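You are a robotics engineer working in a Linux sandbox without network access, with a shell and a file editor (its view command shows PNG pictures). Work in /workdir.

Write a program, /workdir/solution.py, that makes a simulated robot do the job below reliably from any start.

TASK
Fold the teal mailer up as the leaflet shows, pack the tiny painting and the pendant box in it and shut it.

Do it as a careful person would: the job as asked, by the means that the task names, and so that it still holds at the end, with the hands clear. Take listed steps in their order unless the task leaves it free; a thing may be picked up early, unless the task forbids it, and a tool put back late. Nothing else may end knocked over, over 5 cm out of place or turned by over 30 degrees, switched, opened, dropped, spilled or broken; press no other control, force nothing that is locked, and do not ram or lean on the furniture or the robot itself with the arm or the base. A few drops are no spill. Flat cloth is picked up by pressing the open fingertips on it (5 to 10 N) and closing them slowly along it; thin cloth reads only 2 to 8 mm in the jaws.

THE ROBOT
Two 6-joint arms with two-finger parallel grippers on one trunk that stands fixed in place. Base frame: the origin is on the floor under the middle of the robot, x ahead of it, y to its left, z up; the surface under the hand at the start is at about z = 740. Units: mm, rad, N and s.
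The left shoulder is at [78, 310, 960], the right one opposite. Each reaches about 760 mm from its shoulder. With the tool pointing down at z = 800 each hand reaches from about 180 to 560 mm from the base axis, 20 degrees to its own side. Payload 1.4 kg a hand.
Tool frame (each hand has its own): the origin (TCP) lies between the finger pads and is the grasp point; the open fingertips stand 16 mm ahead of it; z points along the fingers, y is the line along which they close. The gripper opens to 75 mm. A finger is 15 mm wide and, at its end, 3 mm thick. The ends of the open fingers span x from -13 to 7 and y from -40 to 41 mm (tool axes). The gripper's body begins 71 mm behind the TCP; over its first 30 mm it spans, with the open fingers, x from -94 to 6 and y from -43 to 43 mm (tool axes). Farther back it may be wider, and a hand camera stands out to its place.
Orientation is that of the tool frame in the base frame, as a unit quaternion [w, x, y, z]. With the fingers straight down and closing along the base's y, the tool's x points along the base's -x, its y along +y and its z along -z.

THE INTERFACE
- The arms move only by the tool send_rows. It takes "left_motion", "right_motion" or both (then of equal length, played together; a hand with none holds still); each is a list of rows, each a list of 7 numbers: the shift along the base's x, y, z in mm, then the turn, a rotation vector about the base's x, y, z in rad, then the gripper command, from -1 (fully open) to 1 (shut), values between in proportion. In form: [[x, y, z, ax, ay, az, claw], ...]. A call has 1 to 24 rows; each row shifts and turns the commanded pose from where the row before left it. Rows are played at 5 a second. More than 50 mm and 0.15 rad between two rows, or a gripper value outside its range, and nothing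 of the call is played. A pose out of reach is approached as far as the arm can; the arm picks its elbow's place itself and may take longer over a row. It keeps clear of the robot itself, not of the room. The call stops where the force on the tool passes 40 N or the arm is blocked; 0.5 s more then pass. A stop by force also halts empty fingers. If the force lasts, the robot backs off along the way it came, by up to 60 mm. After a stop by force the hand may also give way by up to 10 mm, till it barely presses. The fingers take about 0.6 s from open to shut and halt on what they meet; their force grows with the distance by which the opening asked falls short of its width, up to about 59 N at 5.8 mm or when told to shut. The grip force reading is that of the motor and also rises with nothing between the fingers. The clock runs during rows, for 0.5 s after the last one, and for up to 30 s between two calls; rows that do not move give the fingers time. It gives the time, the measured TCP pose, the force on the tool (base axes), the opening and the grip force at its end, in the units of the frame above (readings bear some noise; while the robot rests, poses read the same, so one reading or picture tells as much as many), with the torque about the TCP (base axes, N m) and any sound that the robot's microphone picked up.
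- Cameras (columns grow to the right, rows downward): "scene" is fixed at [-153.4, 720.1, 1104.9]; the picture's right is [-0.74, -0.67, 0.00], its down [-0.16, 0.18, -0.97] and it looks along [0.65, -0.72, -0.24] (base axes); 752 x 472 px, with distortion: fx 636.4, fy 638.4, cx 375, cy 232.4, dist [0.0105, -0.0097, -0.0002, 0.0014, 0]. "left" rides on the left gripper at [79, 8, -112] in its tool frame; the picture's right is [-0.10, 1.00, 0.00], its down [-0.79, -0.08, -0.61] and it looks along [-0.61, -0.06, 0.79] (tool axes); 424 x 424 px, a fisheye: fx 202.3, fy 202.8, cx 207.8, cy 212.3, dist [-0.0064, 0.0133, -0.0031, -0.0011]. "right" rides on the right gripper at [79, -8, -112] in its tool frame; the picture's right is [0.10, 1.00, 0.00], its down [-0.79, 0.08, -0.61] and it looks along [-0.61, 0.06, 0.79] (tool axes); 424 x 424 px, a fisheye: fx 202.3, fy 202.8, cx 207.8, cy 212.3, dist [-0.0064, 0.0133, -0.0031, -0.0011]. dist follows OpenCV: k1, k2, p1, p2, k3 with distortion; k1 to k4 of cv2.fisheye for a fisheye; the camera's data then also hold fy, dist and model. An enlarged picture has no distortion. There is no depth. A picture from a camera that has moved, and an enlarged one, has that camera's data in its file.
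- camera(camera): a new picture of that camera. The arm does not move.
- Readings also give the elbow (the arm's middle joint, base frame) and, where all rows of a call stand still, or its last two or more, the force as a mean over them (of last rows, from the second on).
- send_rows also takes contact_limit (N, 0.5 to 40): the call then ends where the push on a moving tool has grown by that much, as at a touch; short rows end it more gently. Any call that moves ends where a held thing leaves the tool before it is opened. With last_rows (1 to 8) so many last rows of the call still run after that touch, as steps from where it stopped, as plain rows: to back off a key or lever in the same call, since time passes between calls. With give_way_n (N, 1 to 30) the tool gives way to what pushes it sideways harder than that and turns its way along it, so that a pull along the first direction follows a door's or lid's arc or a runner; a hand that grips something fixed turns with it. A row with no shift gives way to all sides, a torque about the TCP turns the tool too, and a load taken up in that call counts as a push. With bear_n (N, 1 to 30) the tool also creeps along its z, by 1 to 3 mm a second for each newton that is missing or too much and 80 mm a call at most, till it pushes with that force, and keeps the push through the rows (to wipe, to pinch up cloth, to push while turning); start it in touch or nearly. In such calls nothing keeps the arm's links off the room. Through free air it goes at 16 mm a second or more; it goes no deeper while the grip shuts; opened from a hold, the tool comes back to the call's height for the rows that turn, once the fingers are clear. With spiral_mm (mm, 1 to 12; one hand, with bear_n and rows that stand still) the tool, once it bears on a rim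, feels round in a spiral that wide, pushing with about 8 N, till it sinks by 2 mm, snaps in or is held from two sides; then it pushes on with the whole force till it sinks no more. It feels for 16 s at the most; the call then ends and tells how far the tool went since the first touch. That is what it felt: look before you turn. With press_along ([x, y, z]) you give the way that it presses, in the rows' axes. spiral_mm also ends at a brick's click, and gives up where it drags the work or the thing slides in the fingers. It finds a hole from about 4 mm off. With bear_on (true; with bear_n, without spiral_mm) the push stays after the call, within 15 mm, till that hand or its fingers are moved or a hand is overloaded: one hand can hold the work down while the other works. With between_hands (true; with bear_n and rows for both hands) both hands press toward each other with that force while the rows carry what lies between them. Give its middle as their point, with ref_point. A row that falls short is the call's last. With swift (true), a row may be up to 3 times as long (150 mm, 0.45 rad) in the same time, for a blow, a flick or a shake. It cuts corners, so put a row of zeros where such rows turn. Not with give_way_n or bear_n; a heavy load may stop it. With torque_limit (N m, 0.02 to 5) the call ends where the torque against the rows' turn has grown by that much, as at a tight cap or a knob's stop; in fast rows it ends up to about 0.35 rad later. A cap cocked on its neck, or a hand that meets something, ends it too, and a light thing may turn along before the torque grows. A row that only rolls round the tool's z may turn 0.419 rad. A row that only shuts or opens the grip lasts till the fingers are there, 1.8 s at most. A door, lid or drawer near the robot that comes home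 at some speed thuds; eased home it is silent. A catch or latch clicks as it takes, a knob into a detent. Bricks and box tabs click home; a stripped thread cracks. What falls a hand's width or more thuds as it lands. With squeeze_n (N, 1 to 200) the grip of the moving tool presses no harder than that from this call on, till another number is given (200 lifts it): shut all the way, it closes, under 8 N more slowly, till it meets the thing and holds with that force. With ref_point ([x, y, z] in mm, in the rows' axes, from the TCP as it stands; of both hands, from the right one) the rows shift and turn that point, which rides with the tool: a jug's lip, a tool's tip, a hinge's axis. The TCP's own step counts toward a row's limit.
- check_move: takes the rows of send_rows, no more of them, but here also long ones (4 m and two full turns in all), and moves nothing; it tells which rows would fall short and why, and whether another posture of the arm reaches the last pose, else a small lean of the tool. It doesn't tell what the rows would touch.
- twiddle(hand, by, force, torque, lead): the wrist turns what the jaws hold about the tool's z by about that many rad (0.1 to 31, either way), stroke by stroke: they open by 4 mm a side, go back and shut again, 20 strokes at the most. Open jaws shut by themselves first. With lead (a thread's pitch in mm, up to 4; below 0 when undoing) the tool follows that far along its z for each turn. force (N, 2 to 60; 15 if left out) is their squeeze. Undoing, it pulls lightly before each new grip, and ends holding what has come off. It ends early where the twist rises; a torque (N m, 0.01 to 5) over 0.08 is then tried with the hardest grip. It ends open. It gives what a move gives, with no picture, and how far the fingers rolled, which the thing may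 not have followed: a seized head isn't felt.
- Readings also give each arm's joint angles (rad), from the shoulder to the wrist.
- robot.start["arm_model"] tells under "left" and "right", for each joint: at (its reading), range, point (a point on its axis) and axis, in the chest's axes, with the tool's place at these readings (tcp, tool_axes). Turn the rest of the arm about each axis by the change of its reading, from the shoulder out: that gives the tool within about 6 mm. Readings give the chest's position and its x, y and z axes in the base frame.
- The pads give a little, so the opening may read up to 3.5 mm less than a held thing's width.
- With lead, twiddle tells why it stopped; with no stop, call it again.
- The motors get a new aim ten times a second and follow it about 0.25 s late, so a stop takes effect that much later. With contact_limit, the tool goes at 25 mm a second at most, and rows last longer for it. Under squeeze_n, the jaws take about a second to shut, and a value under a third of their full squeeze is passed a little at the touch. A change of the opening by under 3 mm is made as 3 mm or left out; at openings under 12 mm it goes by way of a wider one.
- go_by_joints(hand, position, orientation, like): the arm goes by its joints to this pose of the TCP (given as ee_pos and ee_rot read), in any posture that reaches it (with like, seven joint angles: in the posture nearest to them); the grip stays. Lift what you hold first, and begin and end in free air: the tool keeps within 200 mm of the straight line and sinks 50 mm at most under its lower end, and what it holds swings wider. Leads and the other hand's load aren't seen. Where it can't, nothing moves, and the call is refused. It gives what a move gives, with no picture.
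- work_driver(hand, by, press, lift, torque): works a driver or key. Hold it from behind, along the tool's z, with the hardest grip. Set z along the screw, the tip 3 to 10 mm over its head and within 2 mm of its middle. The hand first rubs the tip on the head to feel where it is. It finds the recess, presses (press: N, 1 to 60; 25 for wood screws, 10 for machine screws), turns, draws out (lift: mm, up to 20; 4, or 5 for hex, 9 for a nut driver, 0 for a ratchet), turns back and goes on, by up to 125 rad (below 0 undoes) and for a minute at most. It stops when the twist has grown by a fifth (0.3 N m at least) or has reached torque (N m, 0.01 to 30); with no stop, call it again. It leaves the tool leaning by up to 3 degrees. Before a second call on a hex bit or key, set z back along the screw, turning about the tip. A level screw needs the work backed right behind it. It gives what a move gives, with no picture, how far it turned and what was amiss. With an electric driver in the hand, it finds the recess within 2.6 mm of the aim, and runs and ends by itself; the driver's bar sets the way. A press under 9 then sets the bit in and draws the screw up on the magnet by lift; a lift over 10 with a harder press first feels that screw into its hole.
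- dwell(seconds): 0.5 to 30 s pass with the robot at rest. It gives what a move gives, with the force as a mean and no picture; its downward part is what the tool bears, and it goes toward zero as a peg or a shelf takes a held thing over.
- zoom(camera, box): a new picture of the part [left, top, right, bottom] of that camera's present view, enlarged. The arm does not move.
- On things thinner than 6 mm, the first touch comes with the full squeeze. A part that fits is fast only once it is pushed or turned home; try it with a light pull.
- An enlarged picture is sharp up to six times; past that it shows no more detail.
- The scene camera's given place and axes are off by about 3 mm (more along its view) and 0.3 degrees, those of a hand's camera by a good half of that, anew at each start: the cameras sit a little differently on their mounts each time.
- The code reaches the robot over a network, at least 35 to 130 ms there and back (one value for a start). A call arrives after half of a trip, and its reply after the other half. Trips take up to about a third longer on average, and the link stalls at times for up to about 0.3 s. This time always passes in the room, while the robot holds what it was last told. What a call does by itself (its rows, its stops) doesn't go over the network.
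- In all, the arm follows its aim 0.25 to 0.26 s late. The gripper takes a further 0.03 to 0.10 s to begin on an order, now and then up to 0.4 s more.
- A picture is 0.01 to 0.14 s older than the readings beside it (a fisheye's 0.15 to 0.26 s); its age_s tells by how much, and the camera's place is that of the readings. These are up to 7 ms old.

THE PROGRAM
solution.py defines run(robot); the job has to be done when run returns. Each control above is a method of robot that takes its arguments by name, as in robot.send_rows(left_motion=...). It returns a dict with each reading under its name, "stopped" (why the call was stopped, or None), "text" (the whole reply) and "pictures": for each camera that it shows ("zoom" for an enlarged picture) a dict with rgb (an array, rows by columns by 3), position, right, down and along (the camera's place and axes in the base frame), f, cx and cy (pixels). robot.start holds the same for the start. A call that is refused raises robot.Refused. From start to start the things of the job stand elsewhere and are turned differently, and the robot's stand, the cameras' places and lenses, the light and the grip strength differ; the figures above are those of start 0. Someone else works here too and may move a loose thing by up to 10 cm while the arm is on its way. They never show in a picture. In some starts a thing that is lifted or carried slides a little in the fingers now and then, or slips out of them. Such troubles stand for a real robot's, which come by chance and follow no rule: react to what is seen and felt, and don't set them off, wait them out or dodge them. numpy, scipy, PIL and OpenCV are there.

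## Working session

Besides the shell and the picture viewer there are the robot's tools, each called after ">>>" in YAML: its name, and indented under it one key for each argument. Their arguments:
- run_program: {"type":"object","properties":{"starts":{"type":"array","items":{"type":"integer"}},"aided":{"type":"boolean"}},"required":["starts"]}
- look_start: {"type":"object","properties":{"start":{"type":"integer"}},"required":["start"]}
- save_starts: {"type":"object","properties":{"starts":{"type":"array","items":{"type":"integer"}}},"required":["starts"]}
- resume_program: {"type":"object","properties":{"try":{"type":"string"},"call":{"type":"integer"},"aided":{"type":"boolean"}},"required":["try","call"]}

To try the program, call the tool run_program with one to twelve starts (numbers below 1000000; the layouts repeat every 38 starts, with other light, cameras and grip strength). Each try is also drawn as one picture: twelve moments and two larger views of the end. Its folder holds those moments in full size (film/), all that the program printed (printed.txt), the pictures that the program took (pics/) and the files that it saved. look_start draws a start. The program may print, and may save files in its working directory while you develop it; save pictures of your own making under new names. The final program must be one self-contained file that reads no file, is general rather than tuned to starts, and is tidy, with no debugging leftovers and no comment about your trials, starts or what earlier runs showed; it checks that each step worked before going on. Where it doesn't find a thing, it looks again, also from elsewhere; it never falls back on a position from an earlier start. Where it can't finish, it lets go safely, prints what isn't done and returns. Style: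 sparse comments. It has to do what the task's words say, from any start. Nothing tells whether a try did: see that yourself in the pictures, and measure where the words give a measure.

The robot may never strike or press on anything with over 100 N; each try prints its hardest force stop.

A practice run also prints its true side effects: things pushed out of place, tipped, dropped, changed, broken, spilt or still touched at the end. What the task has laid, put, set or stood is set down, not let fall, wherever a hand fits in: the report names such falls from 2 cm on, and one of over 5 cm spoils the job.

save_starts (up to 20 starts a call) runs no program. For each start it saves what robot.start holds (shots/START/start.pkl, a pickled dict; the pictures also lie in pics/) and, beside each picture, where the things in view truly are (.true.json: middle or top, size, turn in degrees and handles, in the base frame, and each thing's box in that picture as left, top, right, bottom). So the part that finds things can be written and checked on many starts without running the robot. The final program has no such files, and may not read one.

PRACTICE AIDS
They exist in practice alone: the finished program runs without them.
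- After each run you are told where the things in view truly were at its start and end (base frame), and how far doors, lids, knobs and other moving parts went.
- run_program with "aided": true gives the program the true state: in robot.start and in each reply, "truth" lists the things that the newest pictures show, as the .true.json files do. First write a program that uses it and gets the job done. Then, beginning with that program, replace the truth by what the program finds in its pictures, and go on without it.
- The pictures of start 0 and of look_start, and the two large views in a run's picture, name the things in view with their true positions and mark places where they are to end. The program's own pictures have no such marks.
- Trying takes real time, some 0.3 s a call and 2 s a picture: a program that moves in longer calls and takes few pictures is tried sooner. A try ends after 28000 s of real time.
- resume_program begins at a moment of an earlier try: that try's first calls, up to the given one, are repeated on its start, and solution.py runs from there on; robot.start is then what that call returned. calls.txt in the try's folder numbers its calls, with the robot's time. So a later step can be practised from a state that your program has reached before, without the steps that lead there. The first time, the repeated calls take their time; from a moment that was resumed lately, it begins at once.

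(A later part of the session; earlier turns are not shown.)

```bash
cd /workdir; wc -l dev/*.py; cat dev/steps.py
```

```text
   31 dev/box.py
   30 dev/cam.py
   36 dev/draw.py
   41 dev/harness.py
   28 dev/kin.py
   40 dev/lab.py
   19 dev/model.py
  124 dev/motion.py
   41 dev/rb.py
  171 dev/steps.py
   46 dev/track.py
  607 total
from lab import *
OTHER={'left':'right','right':'left'}
HAND={1:'right',-1:'left'}
def mir(s): return (lambda u,v,z=0: np.array([s*u,v,z],float)),(lambda horn,az=0,tilt=0: pose(horn,az,tilt) if s>0 else pose(180-horn,180-az,tilt))
def hold(L,h,p,R,w=0,F=9,z=110):
    L.swing(h,(p[0],p[1],z),R,w); L.go(h,(p[0],p[1],18),R,w,n=5); L.go(h,(p[0],p[1],5),R,w,F=(0,0,-F),n=4,tag='hold')
def unhold(L,h,z=110):
    p=L.at(h); R=L.B.T@L.b.arm[h].goal()[1]; L.go(h,(p[0],p[1],z),R,L.b.arm[h].w)
def flick(L,h,R,F=6):
    b=L.b; o=OTHER[h]; n=V; e=270.3*V; side=np.sign(R[:,1]@n); w=75; R=rv(np.radians(5)*np.cross(Z,n))@R
    L.swing(h,e+9*n+40*Z,R,w,side=side); L.go(h,e+9*n+12*Z,R,w,side=side,n=3)
    L.go(h,e+8*n,R,w,-.7*Z,side,n=3); L.go(h,e,R,w,-2*n-.5*Z,side,n=3)
    F0=b.arm[o].force
    b.play({h:b.line(h,*L.wp(h,e,R,w,-.7*F*n-.5*Z,side),n=3),o:b.line(o,F=F0+L.B@n*F*.35,n=3)}); L.show(h,'edge'); L.show(o)
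    P=[]
    for z in [.3,.6,1,1.5,2,3,4.5,7,10,14,19,25,*range(32,113,8)]:
        v=np.interp(z,[0,12,32,52,72,83,93,102,112],[270.3,269.8,267.3,262.5,255.8,251.8,245.8,239,230]); t=np.radians(z*.18); d=n*np.cos(t)+Z*np.sin(t)
        P.append(L.wp(h,(0,v,z),R,w,-F*min(1,.7+z/60)*d,side))
    b.play({h:P}); L.show(h,'flick'); L.look('held',(0,150,50))
    p=L.at(h); b.play({h:b.line(h,*L.wp(h,p+8*n+8*Z,R,w,side=side),n=3),o:b.line(o,F=F0,n=3)})
    L.go(h,e+20*n+p[2]*Z,R,w,side=side,n=3); L.look('free',(0,150,50),follow=True)
def both(L,goals,**kw):
    b=L.b; P={h:b.line(h,*L.wp(h,*g),**kw) for h,g in goals.items()}; n=max(map(len,P.values())); kw['n']=n
    b.play({h:b.line(h,*L.wp(h,*g),**kw) for h,g in goals.items()})
def lean_for(h,tips,R,want=0.2):
    for t in range(0,60,4):
        d=np.mean(tips,0)-[60,300*SIDE[h],0]; Q=pose(0,np.degrees(np.arctan2(-d[1],-d[0])),t)@pose(0).T
        if all(ik(h,p-Q@r@[0,0,16],Q@r)[1]>want for p,r in zip(tips,R)): break
    return Q
def drag(L,spots,c,yaw,F=2,sq=3,horn=90):
    b=L.b; c0,y0=L.c[:2].copy(),L.yaw; yaw=y0+(yaw-y0+180)%360-180; n=int(max(np.linalg.norm(c-c0)/10,abs(yaw-y0)/3))+1
    S={h:np.array([*spots[h],0.]) for h in HANDS}; N={h:unit(S[h]-S[OTHER[h]]) for h in HANDS}
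    T=[(np.array([*(c0+(c-c0)*t),740]),Rz(y0+(yaw-y0)*t)) for t in np.arange(n+1)/n]
    Q={h:lean_for(h,[o+B@(S[h]+10*N[h])+z*Z for o,B in T for z in(0,70)],[B@pose(horn) for o,B in T for z in(0,70)]) for h in HANDS}
    def wp(h,i,out,z,F=np.zeros(3)):
        o,B=T[i]; R=Q[h]@B@pose(horn); return o+B@(S[h]+out*N[h])+z*Z-R@[0,0,16],R,0,F
    def go(i,out,z,f,sq,n):
        G={h:wp(h,i,out,z,-f*Z-sq*T[i][1]@N[h]) for h in HANDS}; n=max(len(b.line(h,*G[h],n=n)) for h in HANDS); b.play({h:b.line(h,*G[h],n=n) for h in HANDS})
    b.play({h:b.arcline(h,*wp(h,0,16,60)[:3]) for h in HANDS}); go(0,16,12,0,0,3); go(0,15,0,F/2,0,3); go(0,3,0,F,sq,4)
    b.play({h:[wp(h,i,3,0,-F*Z-sq*T[i][1]@N[h]+F*unit(wp(h,i,3,0)[0]-wp(h,i-1,3,0)[0])) for i in range(1,n+1)] for h in HANDS})
    L.place(c,yaw); L.show('left','dragged'); L.show('right','dragged')
    go(n,16,5,0,0,2); go(n,16,60,0,0,2)
    L.peek('left','dragged',True)
V=np.array([0,1.,0]); U=np.array([1.,0,0])
def path(L,h,pts,R,w=0,side=0,step=12,tag=''):
    b=L.b; P=[]; st=None
    for i,p in enumerate(pts):
        P+=b.line(h,*L.wp(h,p,R[i] if isinstance(R,list) else R,w[i] if isinstance(w,list) else w,side=side),step=step,start=st); st=P[-1]
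    ok=b.play({h:P}); L.show(h,tag); return ok
def about(n,r,a,off,u=0,hinge=54):
    """point at radius r on a wall bent by a (outward direction n), off outside it"""
    d=n*np.cos(np.radians(a))+Z*np.sin(np.radians(a)); m=n*np.sin(np.radians(a))-Z*np.cos(np.radians(a))
    return hinge*n+1.5*Z+r*d+off*m+u*U
def back_wall(L,s):
    """s=+1: lid to the robot's right (yaw 180)"""
    h,o=HAND[s],HAND[-s]; b=L.b; X,O=mir(s)
    hold(L,o,X(0,-20),O(180,-85,55),F=10,z=60)
    flick(L,h,O(180))
    R=O(180,90,55); R2=O(180,90,68)
    L.go(h,X(0,295,25),R,0); L.go(h,X(0,290,7),R,0,n=3); L.go(h,X(0,255,7),R,0,n=3)
    path(L,h,[X(0,245,35),X(0,225,80),X(0,195,118),X(0,165,105)],[R,R2,R2,R2],step=20); L.look('lid up',(0,100,50))
    path(L,h,[X(0,128,42),about(V,74,24,4)],R2,step=20); L.look('in',(0,100,50))
    A=np.arange(28,147,6); Rs=[O(180,90,np.interp(a,[30,140],[68,15])) for a in A]
    P=[about(V,np.interp(a,[28,60],[74,52]),a,4) for a in A]
    path(L,h,P[:6],Rs[:6],step=20); L.look('58'); path(L,h,P[6:12],Rs[6:12],step=20); L.look('94')
    path(L,h,P[12:],Rs[12:],tag='over'); L.look('over')
    L.go(h,about(V,52,146,4),Rs[-1],0,F=(0,-3,-4),n=4); L.look('pressed'); b.take(L.robot.dwell(seconds=15))
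    path(L,h,P[:3:-3]+[X(0,140,35),X(0,230,50)],Rs[:3:-3]+[R,R],step=25); L.look('back done',(0,60,80),follow=True)
def turned(c,axis,deg,p,R):
    Q=rv(np.radians(deg)*np.asarray(axis,float)); return c+Q@(p-c),Q@R
def front_wall(L,s):
    h,o=HAND[s],HAND[-s]; b=L.b; X,O=mir(s)
    unhold(L,o,60); Ro=O(180,-90,55); L.go(o,X(-30,-150,40),Ro,0)
    p=box.spot(L.A,'tuck',0,270.3-28); R=O(180,0,35)
    L.go(h,X(40,200,240),O(180,40,40),60); L.go(h,p+X(40,0,60),R,60); L.go(h,p,R,60,n=4); L.go(h,p,R,0,n=3,squeeze_n=25,tag='pinch')
    G=[turned(54*V,U,-a,p,R) for a in np.arange(0,25,3)]
    path(L,h,[g[0] for g in G],[g[1] for g in G],tag='tilt'); L.look('tilted')
    L.go(o,X(-30,-135,6),Ro,0,n=3); L.go(o,X(-30,-101,3),Ro,0,n=4)
    path(L,h,[g[0] for g in G[:2:-1]],[g[1] for g in G[:2:-1]]); p,R=G[3]
    L.go(h,p,R,60,n=3); L.go(h,p+X(40,0,60),R,60); L.go(h,X(190,40,240),O(180,0,35),0); L.look('let go')
    L.go(h,X(170,10,130),O(180,-5,35),0)
    hold(L,h,X(5,12),O(180,-5,35),z=70,F=16); L.look('held')
    A=np.arange(8,143,4); N=lambda a:about(-V,47,a,0)-about(-V,47,a,1); F0=b.arm[h].force; g=b.arm[h].goal()
    P=[about(-V,47,a,4,-25*s) for a in A]; F=[N(a)*np.interp(a,[8,25,125,140],[1.5,3,2.5,5]) for a in A]
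    for sl in(slice(0,14),slice(14,24),slice(24,None)):
        b.play({o:[L.wp(o,p,Ro,0,f) for p,f in zip(P[sl],F[sl])],h:[(*g,0,F0-L.B@V*f[1]*.5) for f in F[sl]]}); L.show(o,'over'); L.show(h); L.look('over')
    b.take(L.robot.dwell(seconds=15))
    b.play({o:[L.wp(o,p,Ro,0) for p in P[:10:-4]+[X(-25,-110,60)]],h:[(*g,0,F0)]}); L.go(o,X(0,-230,120),O(180,-90,30),0); unhold(L,h,100); L.look('front done',follow=True)
def grip_front(L,h,u,R):
    p=box.spot(L.A,'front',u,-54-32)
    L.go(h,p+45*Z,R,40); L.go(h,p,R,40,n=4); L.go(h,p,R,0,n=3,squeeze_n=45,tag='grip'); return p
def turn(L,s,c):
    h=HAND[s]; b=L.b; X,O=mir(s); R=O(180,0,40); p=grip_front(L,h,35*s,R)
    c0,y0=L.c[:2].copy(),L.yaw; dy=(-90-y0+180)%360-180; P=[]
    for t in np.arange(1,25)/24: L.place(c0+(c-c0)*t,y0+dy*t); P.append(L.wp(h,p+3*Z,R))
    b.play({h:P}); L.look('turned')
def upright(L,s,F=6):
    """hand s grips the front wall and holds it upright"""
    X,O=mir(s); L.go(HAND[s],X(35,-54,33),O(180,0,40),0,F=(0,0,-F),n=3,tag='upright'); L.look('upright',follow=True)
def ears(L,s):
    h=HAND[s]; b=L.b; X,O=mir(s)
    for sv,az in((1,(5,-40)),(-1,(-45,-15))):
        A=np.arange(-15,150,8); hinge=X(85,sv*(54 if sv<0 else 58),20); Rs=[O(z+90,z,55) for z in np.interp(A,[0,135],az)]
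        P=[hinge+34*X(np.cos(a),-sv*np.sin(a))+6*X(np.sin(a),sv*np.cos(a)) for a in np.radians(A)]
        L.go(h,P[0]+X(70,0,45),Rs[0],0); L.go(h,P[0],Rs[0],0,n=3)
        path(L,h,P,Rs,tag='ear'); L.look('ear'); b.take(L.robot.dwell(seconds=10))
        path(L,h,P[:8:-3]+[P[8]+X(60,0,30)],Rs[:8:-3]+[Rs[8]]); L.look('ear done',follow=True)
def lean2(s,out,front): return pose(0,90-90*s,out)@pose(0).T@pose(90,-90,front)
def side_up(L,s,v0=-15):
    h,o=HAND[s],HAND[-s]; b=L.b; X,O=mir(s); g=b.arm[o].goal(); F0=b.arm[o].force
    R=lean2(s,50,10); L.go(h,X(245,v0,70),R,0); L.go(h,X(240,v0,14),R,0,n=3)
    b.move(o,g[0]+45*Z,F=np.zeros(3),n=4); L.look('lifted')
    L.go(h,X(190,v0,16),R,0,n=3)
    A=np.arange(20,93,6); P=[about(s*U,102,a,5,hinge=88.3)+v0*V for a in A]; Rs=[lean2(s,np.interp(a,[20,90],[50,40]),np.interp(a,[20,70],[10,35])) for a in A]
    b.play({o:b.line(o,g[0],F=F0,n=4),h:b.line(h,*L.wp(h,P[0],Rs[0]),n=4)}); L.look('side 20')
    path(L,h,P[:7],Rs[:7],tag='56'); L.look('side 56'); path(L,h,P[7:],Rs[7:],tag='92'); L.look('side 92')
def side_roll(L,s,v0=-10):
    h,o=HAND[s],HAND[-s]; b=L.b; X,O=mir(s)
    def at(r,z,al,w,F=(0,0)):
        R=lean2(s,al,35); return L.wp(h,X(r,v0,z),R,w,X(F[0],0,F[1]),side=np.sign(R[:,1]@X(-1,0)))
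    B=np.radians(np.arange(0,91,7.5))
    P=[at(85-40*np.sin(a)+4*np.cos(a),60+40*np.cos(a)+4*np.sin(a),40-19*a/1.57,min(52,a*80),(-2*np.cos(a),-2*np.sin(a))) for a in B]
    b.play({h:P[:7]}); L.show(h,'45'); L.look('roll 45'); b.play({h:P[7:]}); L.show(h,'90'); L.look('roll 90')
def straddle(L,s,r,z,al,w,F=(0,0),v0=-10):
    X,O=mir(s); R=lean2(s,al,35); return L.wp(HAND[s],X(r,v0,z),R,w,X(F[0],0,F[1]),side=np.sign(R[:,1]@X(-1,0)))
def through(L,s,keys,step=8,tag='',**kw):
    h=HAND[s]; P=[]; st=None
    for k in keys:
        g=straddle(L,s,*k); P+=L.b.line(h,*g,step=step,start=st); st=P[-1]
    L.b.play({h:P},**kw); L.show(h,tag); L.look(tag)
def side_back(L,s):
    L.b.take(L.robot.dwell(seconds=4)); through(L,s,[(65,100,30,52),(150,125,40,52)],20,'back off')
def side_down(L,s):
    L.look('',follow=True)
    through(L,s,[(165,125,40,52),(165,88,40,52)],25,'ready')
    through(L,s,[(120,92,40,52),(85,90,35,52),(60,78,30,52,(0,-.5)),(45,64,21,52,(0,-1))],tag='90')
    through(L,s,[(47,55,17,50,(0,-1))],3,'100'); through(L,s,[(48,46,13,49,(0,-1))],3,'110'); through(L,s,[(52,20,0,42,(0,-1))],5,'down')
    through(L,s,[(66,20,0,28,(1,-1))],4,'closing')
def release(L,h,d):
    p=L.at(h); R=L.B.T@L.b.arm[h].goal()[1]; L.go(h,p,R,30,n=3); L.go(h,p+d,R,30)
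def brace(L,s):
    h=HAND[s]; b=L.b; X,O=mir(s); R=O(180,0,62)
    L.go(h,X(170,50,100),R,75); L.go(h,X(150,50,66),R,75); L.go(h,X(84,50,63),R,75,n=5,tag='in'); L.look('in')
    L.go(h,X(81,16,62),R,75,F=(0,-1.5,0),n=6,tag='upright'); L.look('upright')
    L.go(h,X(81,16,52),R,75,F=(0,-1.5,-8),n=4,tag='braced'); L.look('braced'); L.peek(h)
def latch(L,s,v0=-10):
    h=HAND[s]; b=L.b; X,O=mir(s); R=lean2(s,0,35)
    L.go(h,X(83,v0,20),R,14,n=4); L.look('14'); L.go(h,X(85,v0,20),R,0,n=3,squeeze_n=30,tag='pinch'); L.look('pinched'); L.peek(h)
    L.go(h,X(80,v0,20),R,30,n=3,tag='open'); L.look('open')
def take_front(L,s):
    X,O=mir(s); L.look('free',follow=True); L.go(HAND[s],X(100,-70,130),O(180,0,40),40); L.A={'front':81}|L.A; grip_front(L,HAND[s],35*s,O(180,0,40)); upright(L,s)
def leave_front(L,s):
    X,O=mir(s); release(L,HAND[s],X(40,0,70)); L.go(HAND[s],X(200,-60,130),O(180,0,40),0)
def root(L,s):
    through(L,s,[(50,22,0,44),(50,50,10,44),(62,62,25,34),(73,64,35,22)],6,'root')
    through(L,s,[(73,56,35,22,(0,-6))],2,'press'); L.b.take(L.robot.dwell(seconds=6)); L.look('pressed')
    through(L,s,[(62,50,20,32,(0,-1)),(56,36,8,38,(0,-1)),(60,20,0,34,(0,-1))],5,'down')
def soft_leave(L,s):
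    h=HAND[s]; o=HAND[-s]; X,O=mir(s); b=L.b
    b.move(o,F=L.B@[0,-1,-4],n=3); L.show(o); p,R=b.arm[h].pose(); b.move(h,p,F=np.zeros(3),n=3); L.show(h); L.look('relaxed')
    b.move(h,w=20,n=4); L.look('opened'); b.move(h,p+60*Z,w=20); L.go(h,X(200,-70,150),O(180,0,40),0); L.look('left')
def latch2(L,s,v0=-10):
    h=HAND[s]; b=L.b; X,O=mir(s); R=lean2(s,0,35)
    L.go(h,X(81,v0,20),R,18,n=3); L.look('18'); R=lean2(s,6,35)
    L.go(h,X(79,v0,10),R,22,n=3,tag='low'); L.look('low')
    L.go(h,X(85,v0,10),R,0,n=8,squeeze_n=7,tag='light'); L.look('light'); log(b.r[h+'_grasp_force'])
    L.go(h,X(85,v0,10),R,0,n=4,squeeze_n=14,tag='14'); L.look('14 N'); log(b.r[h+'_grasp_force'])
    L.go(h,X(85,v0,10),R,0,n=4,squeeze_n=22,tag='22'); L.look('22 N'); log(b.r[h+'_grasp_force'])
    L.go(h,X(85,v0,9),R,0,F=(0,0,-12),n=5,tag='drag'); L.look('drag')
    L.go(h,X(85,v0,8),R,0,F=(0,0,-22),n=5,tag='drag'); L.look('drag')
    L.go(h,X(85,v0,8),R,0,n=4); L.go(h,X(80,v0,14),R,30,n=4,tag='open'); L.look('open')
```

```bash
cd /workdir; for f in kin cam model track motion box lab harness; do echo "#### $f"; cat dev/$f.py; done
```

```text
#### kin
import numpy as np
LIM=np.array([[-2.583,3.019],[-1.536,2.059],[0.035,3.054],[-1.536,1.536],[0.035,3.107],[-2.059,2.059]])
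SIDE={'left':1.,'right':-1.}
def rx(a): c,s=np.cos(a),np.sin(a); return np.array([[1,0,0],[0,c,-s],[0,s,c]])
def ry(a): c,s=np.cos(a),np.sin(a); return np.array([[c,0,s],[0,1,0],[-s,0,c]])
def rz(a): c,s=np.cos(a),np.sin(a); return np.array([[c,-s,0],[s,c,0],[0,0,1]])
DOWN=np.diag([-1.,1,-1])
def chain(h,q):
    s=SIDE[h]; R=rz(-s*q[0]); sh=np.array([60,300*s,960.])+R@[20,0,0]
    R=R@ry(q[1]); el=sh+R@[0,0,264]
    R=R@ry(q[2]-np.pi/2); w4=el+R@[245,0,60]
    R4=R@ry(q[3]-np.pi/2); W=w4+R4@[0,0,-74]
    R=R4@rx(s*(q[4]-np.pi/2))@rz(s*q[5])@DOWN
    return sh,el,w4,W,R4,W+R@[44,0,166.3],R
def fk(h,q): return chain(h,q)[-2:]
def ik(h,p,R):
    """joint angles and the smallest margin to a limit (rad; negative: out of reach)"""
    s=SIDE[h]; W=np.asarray(p,float)-R@[44,0,166.3]-[60,300*s,960]
    a=np.arctan2(W[1],W[0]); M=rz(-a)@R@DOWN; z=M[:,2]
    roll=-np.arcsin(np.clip(z[1],-1,1)); pitch=np.arctan2(z[0],z[2])
    N=(ry(pitch)@rx(roll)).T@M; spin=np.arctan2(N[1,0],N[0,0])
    x=np.hypot(W[0],W[1])-20+74*np.sin(pitch); zz=W[2]+74*np.cos(pitch)
    L1,L2=264.,np.hypot(245,60); d=np.hypot(x,zz); c=(d*d-L1*L1-L2*L2)/(2*L1*L2)
    e=np.arccos(np.clip(c,-1,1)); q2=np.arctan2(x,zz)-np.arctan2(L2*np.sin(e),L1+L2*np.cos(e))
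    q3=e+np.arctan2(60,245); q=np.array([-s*a,q2,q3,pitch+np.pi-q2-q3,np.pi/2+s*roll,s*spin])
    m=min(np.min(q-LIM[:,0]),np.min(LIM[:,1]-q),(L1+L2-d)/100)
    return q,m
def joints(r,h): return np.delete(np.array(r[h+'_joint angles'],float),2)
#### cam
import numpy as np, cv2, json
from PIL import Image
def load(path):
    p=json.load(open(path.replace('.png','.json')))
    p={k:(np.array(v) if isinstance(v,list) else v) for k,v in p.items()}
    p['rgb']=np.array(Image.open(path).convert('RGB')); return p
def camR(p):
    R=np.stack([p['right'],p['down'],p['along']],1).astype(float)
    u,_,vt=np.linalg.svd(R); return u@vt
def lens(p,X):
    """camera-frame points -> pixels"""
    X=np.asarray(X,float); x,y,z=X[...,0],X[...,1],X[...,2]
    fx=p['f']; fy=p.get('fy',fx); m=p.get('model')
    if m=='fisheye':
        r=np.hypot(x,y)+1e-12; t=np.arctan2(r,z); k=p['dist']; t2=t*t
        s=t*(1+t2*(k[0]+t2*(k[1]+t2*(k[2]+t2*k[3]))))/r
        a,b=x*s,y*s
    else:
        z=np.maximum(z,1e-6); a,b=x/z,y/z
        if m=='radial':
            k1,k2,p1,p2,k3=p['dist']; r2=np.minimum(a*a+b*b,2.0); s=1+r2*(k1+r2*(k2+r2*k3))
            a,b=a*s+2*p1*a*b+p2*(r2+2*a*a), b*s+p1*(r2+2*b*b)+2*p2*a*b
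    return np.stack([fx*a+p['cx'],fy*b+p['cy']],-1)
def project(p,P):
    return lens(p,(np.asarray(P,float)-p['position'])@camR(p))
def rectify(p,c,yaw,ur,vr,res,z=743.):
    u=np.arange(ur[0],ur[1],res); v=np.arange(vr[1],vr[0],-res); U,V=np.meshgrid(u,v)
    a=np.radians(yaw); P=np.stack([c[0]+U*np.cos(a)-V*np.sin(a),c[1]+U*np.sin(a)+V*np.cos(a),np.full_like(U,z)],-1)
    q=project(p,P).astype(np.float32)
    return cv2.remap(p['rgb'],q[...,0],q[...,1],cv2.INTER_CUBIC)
#### model
import numpy as np
def arc(c,r,a0,a1,n): return [(c[0]+r*np.cos(a),c[1]+r*np.sin(a)) for a in np.radians(np.linspace(a0,a1,n))]
HALF_OUTLINE=(arc((0,-113),10.5,90,0,5)+[(85.5,-113),(85.5,-111),(110,-109.3),(134.7,-95.2),(134.7,-60.5),(131.7,-57.3)],
  [(134.7,-55),(148,-55),(148,-51.5),(211,-48),(211,48),(148,51.5),(148,55),(134.7,55)],
  [(131.7,57.3),(134.7,60.5),(134.7,95.2),(110,109.3),(90,110.7)],
  [(86,117.8),(96.7,124.3),(108.3,135),(118.3,147.7),(126,160.7),(126,193.3),(77.5,210.7),(77.5,217.5),(72.5,217.5)]+arc((50.5,248.3),22,0,90,7)+[(0,270.3)])
def outline(step=4.):
    P,N=[],[]
    for poly in HALF_OUTLINE:
        poly=np.array(poly,float)
        for a,b in zip(poly[:-1],poly[1:]):
            L=np.linalg.norm(b-a); t=(b-a)/L
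            if L<6 and np.abs(t).max()>0.995: continue
            n=max(1,int(L/step))
            for k in (np.arange(n)+.5)/n:
                p=a+k*(b-a)
                if p[0]>210 and 16<abs(p[1])<41: continue
                for s in(1,-1): P.append([s*p[0],p[1],1.5]); N.append([s*t[1],-t[0],0])
    return np.array(P),np.array(N)
#### track
import numpy as np, cv2
from scipy.ndimage import map_coordinates
from scipy.optimize import least_squares
from scipy.spatial.transform import Rotation as Rot
from cam import *; import model, kin
def rv(v): return Rot.from_rotvec(np.asarray(v,float)).as_matrix()
def tealness(rgb):
    f=rgb.astype(np.float32); s=0.65*f[...,1]+0.35*f[...,2]-0.85*f[...,0]
    return np.maximum(s,0)
def hand_mask(p,h,width):
    """pixels hidden by the gripper"""
    s=kin.SIDE[h]; m=np.zeros(p['rgb'].shape[:2],np.uint8)
    Rc=np.array([[-0.10*s,0.995,0],[-0.79,-0.08*s,-0.61],[-0.61,-0.06*s,0.79]]).T; c=np.array([79,8*s,-112.])
    w=width/2
    parts=[[(x,sy*(w+y),z) for x,y,z in [(9,-2,18),(9,6,18),(-9,-2,18),(-9,6,18),(10,-2,-70),(10,30,-70),(10,30,-50),(-95,-2,-60),(-95,30,-60)]] for sy in(1,-1)]
    parts.append([(x,y,z) for x in(12,-100) for y in(-w-32,w+32,-52,52) for z in(-62,-100)])
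    parts.append([(x,y,z) for x in(-10,-80) for y in(-36,36) for z in(-90,-200)])
    for P in parts:
        P=np.array(P,float); P=np.concatenate([P]+[(P[:,None]*t+P[None]*(1-t)).reshape(-1,3) for t in(.25,.5)])
        cv2.fillConvexPoly(m,cv2.convexHull(lens(p,(P-c)@Rc).astype(np.int32)),1)
    yy,xx=np.indices(m.shape); m[np.hypot(xx-p['cx'],yy-p['cy'])>216]=1
    return m
def find_edges(S,mask,q,n,rad):
    t=np.arange(-rad-3,rad+3.01,0.5); X=q[:,None]+t[None,:,None]*n[:,None]
    v=map_coordinates(S,[X[...,1],X[...,0]],order=1,cval=0)
    bad=map_coordinates(mask,[X[...,1],X[...,0]],order=0,cval=1)>0
    inn=(v[:,0:-12]+v[:,1:-11]+v[:,2:-10])/3; out=(v[:,10:-2]+v[:,11:-1]+v[:,12:])/3
    tt=t[6:-6]; ok=(inn>12)&(out<0.3*inn)&~bad[:,:-12]&~bad[:,12:]&~bad[:,6:-6]
    sc=np.where(ok,(v[:,4:-8]-v[:,8:-4])/(inn+5)*(1-0.3*np.abs(tt)/rad),0)
    k=sc.argmax(1); i=np.arange(len(q)); good=sc[i,k]>0.3
    seg=v[i[:,None],k[:,None]+np.arange(13)]; a=inn[i,k][:,None]; b=out[i,k][:,None]
    fr=np.clip((seg[:,2:11]-b)/(a-b+1e-6),0,1.15).sum(1)*0.5
    return tt[k]-2.25+fr,good
def fit_cam(p,mask,P,N,R0,c0,radii=(25,16,10,6,4,3)):
    S=cv2.GaussianBlur(tealness(p['rgb']),(0,0),0.6); R,c=R0,c0
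    for rad in radii:
        q=lens(p,(P-c)@R); tg=lens(p,(P+np.cross([0,0,1],N)-c)@R)-q; n=np.stack([tg[:,1],-tg[:,0]],1); n/=np.linalg.norm(n,axis=1)[:,None]
        n*=np.sign(((lens(p,(P+N-c)@R)-q)*n).sum(1))[:,None]
        d,g=find_edges(S,mask,q,n,rad)
        if g.sum()<20: return None
        tq=(q+d[:,None]*n)[g]; nn=n[g]; PP=P[g]
        f=lambda x: np.r_[((lens(p,(PP-c0-x[3:])@(rv(x[:3])@R0))-tq)*nn).sum(1),x[:3]/0.1*rad/3,x[3:]/20*rad/3]
        sol=least_squares(f,np.r_[Rot.from_matrix(R@R0.T).as_rotvec(),c-c0],loss='cauchy',f_scale=max(0.5,rad/5),x_scale=[.01]*3+[2]*3)
        R=rv(sol.x[:3])@R0; c=c0+sol.x[3:]
    res=sol.fun[:-6]
    return R,c,(PP,tq,nn,res)
#### motion
import numpy as np, pickle, sys
from scipy.spatial.transform import Rotation as Rot
import kin
from kin import fk, ik, SIDE, DOWN
from cam import *
np.set_printoptions(precision=1,suppress=True,linewidth=170)
HANDS=('left','right')
def rv(v): return Rot.from_rotvec(np.asarray(v,float)).as_matrix()
def Rz(d): return kin.rz(np.radians(d))
def Ry(d): return kin.ry(np.radians(d))
def Rx(d): return kin.rx(np.radians(d))
def logR(R): return Rot.from_matrix(R).as_rotvec()
def q2R(q): return Rot.from_quat([q[1],q[2],q[3],q[0]]).as_matrix()
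def unit(v): v=np.asarray(v,float); return v/np.linalg.norm(v)
LOG=None
def log(*a):
    global LOG
    if LOG is None: LOG=open('log.txt','w')
    print(*a,file=LOG,flush=True)
def jac(h,q):
    p,R=fk(h,q); J=np.zeros((6,6))
    for i in range(6):
        d=np.zeros(6); d[i]=1e-5; p2,R2=fk(h,q+d); J[:3,i]=(p2-p)/1e-5; J[3:,i]=logR(R2@R.T)/1e-5
    return J
KP=np.array([80,80,80,10,10,10.])
def band(h,q):
    sh,el,w4,W,R4,p,R=kin.chain(h,q); reach=np.hypot(*(W-sh)[:2])
    return np.radians([0.45,np.clip(1.05+(reach-265)*0.0031,0.7,1.8),0.85,0.6,0.75,0.68])
class Arm:
    def __init__(s,h,r):
        s.h=h; s.off=np.zeros(6); s.q=kin.joints(r,h); s.sent=(np.array(r[h+'_ee_pos'],float),q2R(r[h+'_ee_rot']))
        s.way=np.zeros(6); s.bias=np.radians([0,-0.1,-0.3,0,0,0]); s.aim=s.q.copy(); s.width=r[h+'_gripper_width']; s.force=np.zeros(3); s.w=s.width
    def offset(s): return s.off+np.radians([-0.23,0,0,0,0,0])*s.way
    def pose(s): return fk(s.h,s.q+s.offset())
    def goal(s): return fk(s.h,s.aim+s.off)
    def command(s,aim,force):
        d=aim-s.aim; s.way=np.clip(s.way+d/np.radians(0.12),-1,1); s.aim=aim
        q=aim+s.bias+s.way*(band(s.h,aim)+np.radians([0.23,0,0,0,0,0]))
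        if np.any(force): q=q+jac(s.h,aim)[:3].T@force/1000/KP
        return q
    def row(s,q,width):
        p,R=fk(s.h,q); p0,R0=s.sent; s.sent=(p,R); s.qc=q
        return [*(p-p0),*logR(R@R0.T),np.clip(1-2*width/75,-1,1)]
class Bot:
    def __init__(s,robot):
        s.robot=robot; s.r=robot.start; s.arm={h:Arm(h,s.r) for h in HANDS}; s.calls=0; s.trace=[]
    def take(s,r):
        s.r=r; s.calls+=1
        for h,a in s.arm.items(): a.q=kin.joints(r,h); a.width=r[h+'_gripper_width']
    legacy=0
    def send(s,rows,depth=0,**kw):
        n=len(next(iter(rows.values()))); out={h:[] for h in rows}
        for i in range(n):
            k=int(max(max(np.linalg.norm(R[i][:3])/49,np.linalg.norm(R[i][3:6])/0.148) for R in rows.values()))+1
            for h,R in rows.items(): out[h]+=[[float(x/k) for x in R[i][:6]]+[float(R[i][6])]]*k
        n=len(next(iter(out.values())))
        for i in range(0,n,24):
            s.take(s.robot.send_rows(**{h+'_motion':R[i:i+24] for h,R in out.items()},**kw))
            for l in s.r.get('text','').splitlines():
                if 'out of reach' in l or 'sound' in l: log(s.robot.n,'TEXT',l[:170])
                for h in rows:
                    if l.startswith(h+' hand out of reach') and i+24>=n: a=s.arm[h]; a.sent=fk(h,a.q+a.qc-a.aim)
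            if s.r['stopped']:
                log('STOP',s.r['stopped'])
                for h,a in s.arm.items():
                    a.sent=fk(h,a.q)
                    if s.robot.n<=s.legacy and h in rows: a.aim=a.q.copy(); a.way[:]=0
                if s.robot.n>s.legacy and 'left the tool' in s.r['stopped'] and depth<2:
                    s.send({h:[a.row(a.qc,a.w)] for h,a in s.arm.items()},depth+1,**kw)
                return False
        return True
    def play(s,paths,**kw):
        """paths: hand -> list of (p, R, width, force), one a row"""
        n=max(len(P) for P in paths.values()); rows={}
        for h,P in paths.items():
            a=s.arm[h]; rows[h]=[]
            for p,R,w,F in list(P)+[P[-1]]*(n-len(P)):
                q,m=ik(h,p,R)
                if m<0.0: raise RuntimeError('out of reach %s %s %s %.2f'%(h,p,np.degrees(q),m))
                a.margin=min(getattr(a,'margin',9),m)
                a.force=np.asarray(F,float); a.w=w; rows[h].append(a.row(a.command(q-a.off,a.force),w))
        return s.send(rows,**kw)
    def line(s,h,p=None,R=None,w=None,F=None,step=25,turn=0.1,n=1,start=None):
        a=s.arm[h]; p0,R0,w0,F0=start or (*a.goal(),a.w,a.force)
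        p=p0 if p is None else np.asarray(p,float); R=R0 if R is None else R; w=w0 if w is None else w; F=np.zeros(3) if F is None else np.asarray(F,float)
        r=logR(R@R0.T); n=int(max(n,np.ceil(np.linalg.norm(p-p0)/step),np.ceil(np.linalg.norm(r)/turn)))
        return [(p0+(p-p0)*t,rv(r*t)@R0,w0+(w-w0)*t,F0+(F-F0)*t) for t in np.arange(1,n+1)/n]
    def arcline(s,h,p,R,w=None,step=35,turn=0.13,n=1):
        a=s.arm[h]; q0=a.aim+a.off; q1,m=ik(h,p,R); w=a.w if w is None else w
        if m<0.01: raise RuntimeError('out of reach %s %s %s %.2f'%(h,p,np.degrees(q1),m))
        P=[fk(h,q0+(q1-q0)*t) for t in np.linspace(0,1,9)]
        n=int(max(n,np.ceil(8*max(max(np.linalg.norm(x[0]-y[0])/step,np.linalg.norm(logR(x[1]@y[1].T))/turn) for x,y in zip(P,P[1:])))))
        return [(*fk(h,q0+(q1-q0)*t),w,np.zeros(3)) for t in np.arange(1,n+1)/n]
    def move(s,h,p=None,R=None,w=None,F=None,step=25,turn=0.1,n=1,**kw):
        return s.play({h:s.line(h,p,R,w,F,step,turn,n)},**kw)
    def settle(s,h,tol=1.0,tries=4):
        a=s.arm[h]
        for _ in range(tries):
            e=a.aim-a.q; J=jac(h,a.q); d=J@e
            if np.linalg.norm(d[:3])<tol and np.linalg.norm(d[3:])<0.015: break
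            act=np.abs(e)*np.maximum(np.linalg.norm(J[:3],axis=0),80)>tol/2
            B=band(h,a.aim); q=a.qc.copy()
            same=np.sign(e)==np.sign(a.way)
            q=np.where(act,np.where(same,a.qc+0.8*e,a.aim+a.bias+np.sign(e)*B*0.9),a.qc); a.way=np.where(act,np.sign(e),a.way)
            s.send({h:[a.row(q,a.w)]})
    def show(s,h,tag='',frame=None):
        a=s.arm[h]; p,R=a.pose(); g,Rg=a.goal()
        log(s.calls,tag,h[0],'p',p if frame is None else frame(p,R),'err',p-g,'rot',np.degrees(logR(R@Rg.T)),'F',np.array(s.r[h+'_wrist_force']),'w',a.width)
    def pic(s,cam):
        r=s.robot.camera(camera=cam); s.calls+=1; s.seen=r; return r['pictures'][cam]
    def zoom_at(s,P,size,cam='scene'):
        p=s.robot.start['pictures'][cam] if 'scene' in s.robot.start['pictures'] else s.pic('scene'); c=project(p,P); d=np.linalg.norm(P-p['position']); w=size/d*p['f']/2
        b=[c[0]-w,c[1]-w*.63,c[0]+w,c[1]+w*.63]; s.calls+=1
        s.seen=s.robot.zoom(camera=cam,box=[int(np.clip(x,0,m)) for x,m in zip(b,(752,472,752,472))]); return s.seen
def angles(r):
    return {t['name'][12:]:t['now'] for t in r.get('truth',[]) if 'now' in t}
def mailer(r):
    for t in r.get('truth',[]):
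        if t['name']=='teal mailer': return t['centre'],t['yaw'],t['tilt']
def hand_zoom(b,h,P,half=36):
    s=SIDE[h]; Rc=np.array([[-0.10*s,0.995,0],[-0.79,-0.08*s,-0.61],[-0.61,-0.06*s,0.79]]).T
    p=dict(f=202.3,fy=202.8,cx=207.8,cy=212.3,model='fisheye',dist=[0,0,0,0])
    q=lens(p,(np.array(P,float)-[79,8*s,-112])@Rc); b.calls+=1
    b.seen=b.robot.zoom(camera=h,box=[int(q[0]-half),int(q[1]-half),int(q[0]+half),int(q[1]+half)]); return b.seen
#### box
import numpy as np
from scipy.spatial.transform import Rotation as Rot
def arc(c,r,a0,a1,n): return [(c[0]+r*np.cos(a),c[1]+r*np.sin(a)) for a in np.radians(np.linspace(a0,a1,n))]
def sym(P): return P+[(-u,v) for u,v in P[::-1]]
# name: parent, point on the hinge, outward direction, outline
PANELS={'base':(None,(0,0),(0,0),sym([(88.3,-54),(88.3,54)])),
 'front':('base',(0,-54),(0,-1),sym([(85,-113),(85,-54)])),
 'back':('base',(0,54),(0,1),sym([(85,54),(85,113)])),
 'lid':('back',(0,113),(0,1),sym([(77.5,113),(77.5,217.5)])),
 'tuck':('lid',(0,217.5),(0,1),sym([(72.5,217.5)]+arc((50.5,248.3),22,0,90,4)))}
for s,n in((1,'R'),(-1,'L')):
    m=lambda P:[(s*u,v) for u,v in P]
    ear=[(85,57.3),(131.7,57.3),(134.7,60.5),(134.7,95.2),(110,109.3),(85,111)]
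    PANELS['fear'+n]=('front',(s*85,0),(s,0),m([(u,-v) for u,v in ear]))
    PANELS['bear'+n]=('back',(s*85,0),(s,0),m(ear))
    PANELS['outer'+n]=('base',(s*88.3,0),(s,0),m([(88.3,-55),(147.3,-55),(147.3,55),(88.3,55)]))
    PANELS['top'+n]=('outer'+n,(s*147.3,0),(s,0),m([(147.3,-51.5),(154,-51.5),(154,51.5),(147.3,51.5)]))
    PANELS['inner'+n]=('top'+n,(s*154,0),(s,0),m([(154,-51.5),(211,-48),(211,48),(154,51.5)]))
    PANELS['wing'+n]=('lid',(s*77,0),(s,0),m([(77,114.5),(96.7,124.3),(108.3,135),(118.3,147.7),(126,160.7),(126,193.3),(77,210.7)]))
TRUE={'front wall':'front','back wall':'back','lid':'lid','tuck flap':'tuck'}
for w,n in(('right','R'),('left','L')):
    TRUE.update({w+' front ear':'fear'+n,w+' back ear':'bear'+n,w+' outer wall':'outer'+n,w+' wall top':'top'+n,w+' inner wall':'inner'+n,w+' lid wing':'wing'+n})
def frames(A):
    T={}
    for n,(par,pt,d,_) in PANELS.items():
        if par is None: T[n]=(np.eye(3),np.zeros(3)); continue
        R=Rot.from_rotvec(np.radians(A.get(n,0))*np.array([d[1],-d[0],0.])).as_matrix(); o=np.array([*pt,1.5]); R0,t0=T[par]
        T[n]=(R0@R,R0@(o-R@o)+t0)
    return T
def spot(A,name,u,v,z=1.5):
    R,t=frames(A)[name]; return R@[u,v,z]+t
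#### lab
from motion import *
import box
def pose(horn,az=0,tilt=0):
    a=np.radians(az); return rv(np.radians(tilt)*np.array([-np.sin(a),np.cos(a),0]))@Rz(horn)@DOWN
def pol(a): a=np.radians(a); return np.array([np.cos(a),np.sin(a),0])
Z=np.array([0,0,1.])
class Lab:
    def __init__(s,robot):
        s.robot=robot; s.b=Bot(robot); s.A={}; s.snaps=[]; s.tip={h:np.array([0,0,16.]) for h in HANDS}
        c,yaw,_=mailer(robot.start); s.place(c,yaw)
    def place(s,c,yaw): s.c=np.array([c[0],c[1],740.]); s.yaw=yaw; s.B=Rz(yaw)
    def W(s,p): return s.c+s.B@np.asarray(p,float)
    def wp(s,h,p,R,w=0,F=(0,0,0),side=0):
        """side: which finger's inner tip is placed at p (tool y sign), 0 the middle"""
        s.tip[h]=np.array([0,side*w/2,16.]); R=s.B@R
        return s.W(p)-R@s.tip[h],R,w,s.B@np.asarray(F,float)
    def go(s,h,p,R,w=0,F=(0,0,0),side=0,tag='',**kw):
        ok=s.b.move(h,*s.wp(h,p,R,w,F,side),**kw); s.show(h,tag); return ok
    def swing(s,h,p,R,w=0,side=0):
        s.b.play({h:s.b.arcline(h,*s.wp(h,p,R,w,side=side)[:3])})
    def at(s,h):
        p,R=s.b.arm[h].pose(); return s.B.T@(p+R@s.tip[h]-s.c)
    def show(s,h,tag=''):
        a=s.b.arm[h]; p,R=a.pose(); g,Rg=a.goal()
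        log(s.robot.n,tag,h[0],s.at(h),'err',s.B.T@(p+R@s.tip[h]-g-Rg@s.tip[h]),'F',s.B.T@np.array(s.b.r[h+'_wrist_force']),'w',a.width)
    def truth(s,r,tag='',follow=False):
        A={box.TRUE[k]:v for k,v in angles(r).items()}; s.A.update(A); m=mailer(r)
        log(s.robot.n,'   ',tag,m and (m[0],m[1],m[2]),' '.join('%s=%.0f'%(k,v) for k,v in sorted(A.items()) if abs(v)>1.5))
        if follow and m: s.place(m[0],m[1])
        c,B=(np.array([*m[0][:2],740.]),Rz(m[1])) if m else (s.c,s.B)
        s.snaps.append(('%d %s'%(s.robot.n,tag),dict(s.A),{h:(B.T@(a.pose()[0]-c),B.T@a.pose()[1],a.width) for h,a in s.b.arm.items()})); pickle.dump(s.snaps,open('snaps.pkl','wb'))
        return A
    def look(s,tag='',p=(0,30,40),size=480,follow=False):
        return s.truth(s.b.zoom_at(s.W(p),size),tag,follow)
    def peek(s,h,tag='',follow=False):
        s.b.pic(h); return s.truth(s.b.seen,tag,follow)
def start5(robot):
    L=Lab(robot); b=L.b
    b.arm['right'].off=np.radians([0.53,-0.13,0.38,-0.44,1.56,-2.19]); b.arm['left'].off=np.radians([0.02,0.46,-0.53,1.17,1.21,-1.81])
    return L
#### harness
"""record every call; on resume replay the recorded ones so that the program's state is rebuilt"""
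import pickle, json, os, traceback, numpy as np
def read(folder):
    out=[]
    with open(os.path.join(folder,'rec.pkl'),'rb') as f:
        while True:
            try: out.append(pickle.load(f))
            except Exception: return out
class End(BaseException): pass
class Rec:
    def __init__(s,robot,old=None,upto=0,path='rec.pkl'):
        s._r=robot; s._old=old; s._upto=upto; s.n=0; s._f=open(path,'wb') if path else None
        s.start=old[0][2] if old else robot.start; s.Refused=getattr(robot,'Refused',RuntimeError); s._warned=False
        s.last=s.start; s._dump(('start',{},s.start))
    def _dump(s,e):
        if s._f: pickle.dump(e,s._f); s._f.flush()
    def __getattr__(s,name):
        def call(**kw):
            s.n+=1
            if s.n<=s._upto:
                nm,k0,r=s._old[s.n]
                if nm!=name: raise RuntimeError('replay differs at %d: %s vs %s'%(s.n,nm,name))
                same=set(k0)==set(kw) and all(np.shape(k0[k])==np.shape(kw[k]) and (k0[k]==kw[k] if isinstance(kw[k],str) else np.allclose(k0[k],kw[k],atol=0.05)) for k in kw)
                if not same and not s._warned: s._warned=True; print('replay args differ from call',s.n)
            elif s._r is None: raise End()
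            else: r=getattr(s._r,name)(**kw)
            s._dump((name,kw,r)); s.last=r; return r
        return call
def wrap(run):
    def go(robot):
        old,upto=None,0
        if robot.start['time']>0.01:
            c=json.load(open('/workdir/dev/resume.json')); old=read('/workdir/runs/'+c['try']); upto=c['call']
        try: run(Rec(robot,old,upto))
        except SystemExit: pass
        except Exception: print(' | '.join(l.strip()[-90:] for l in traceback.format_exc().splitlines() if l.strip().startswith('File') or not l.startswith(' '))[-700:])
    return go
def offline(run,name,upto=None):
    old=read('/workdir/runs/'+name)
    try: run(Rec(None,old,upto or len(old)-1,None))
    except End: pass
```

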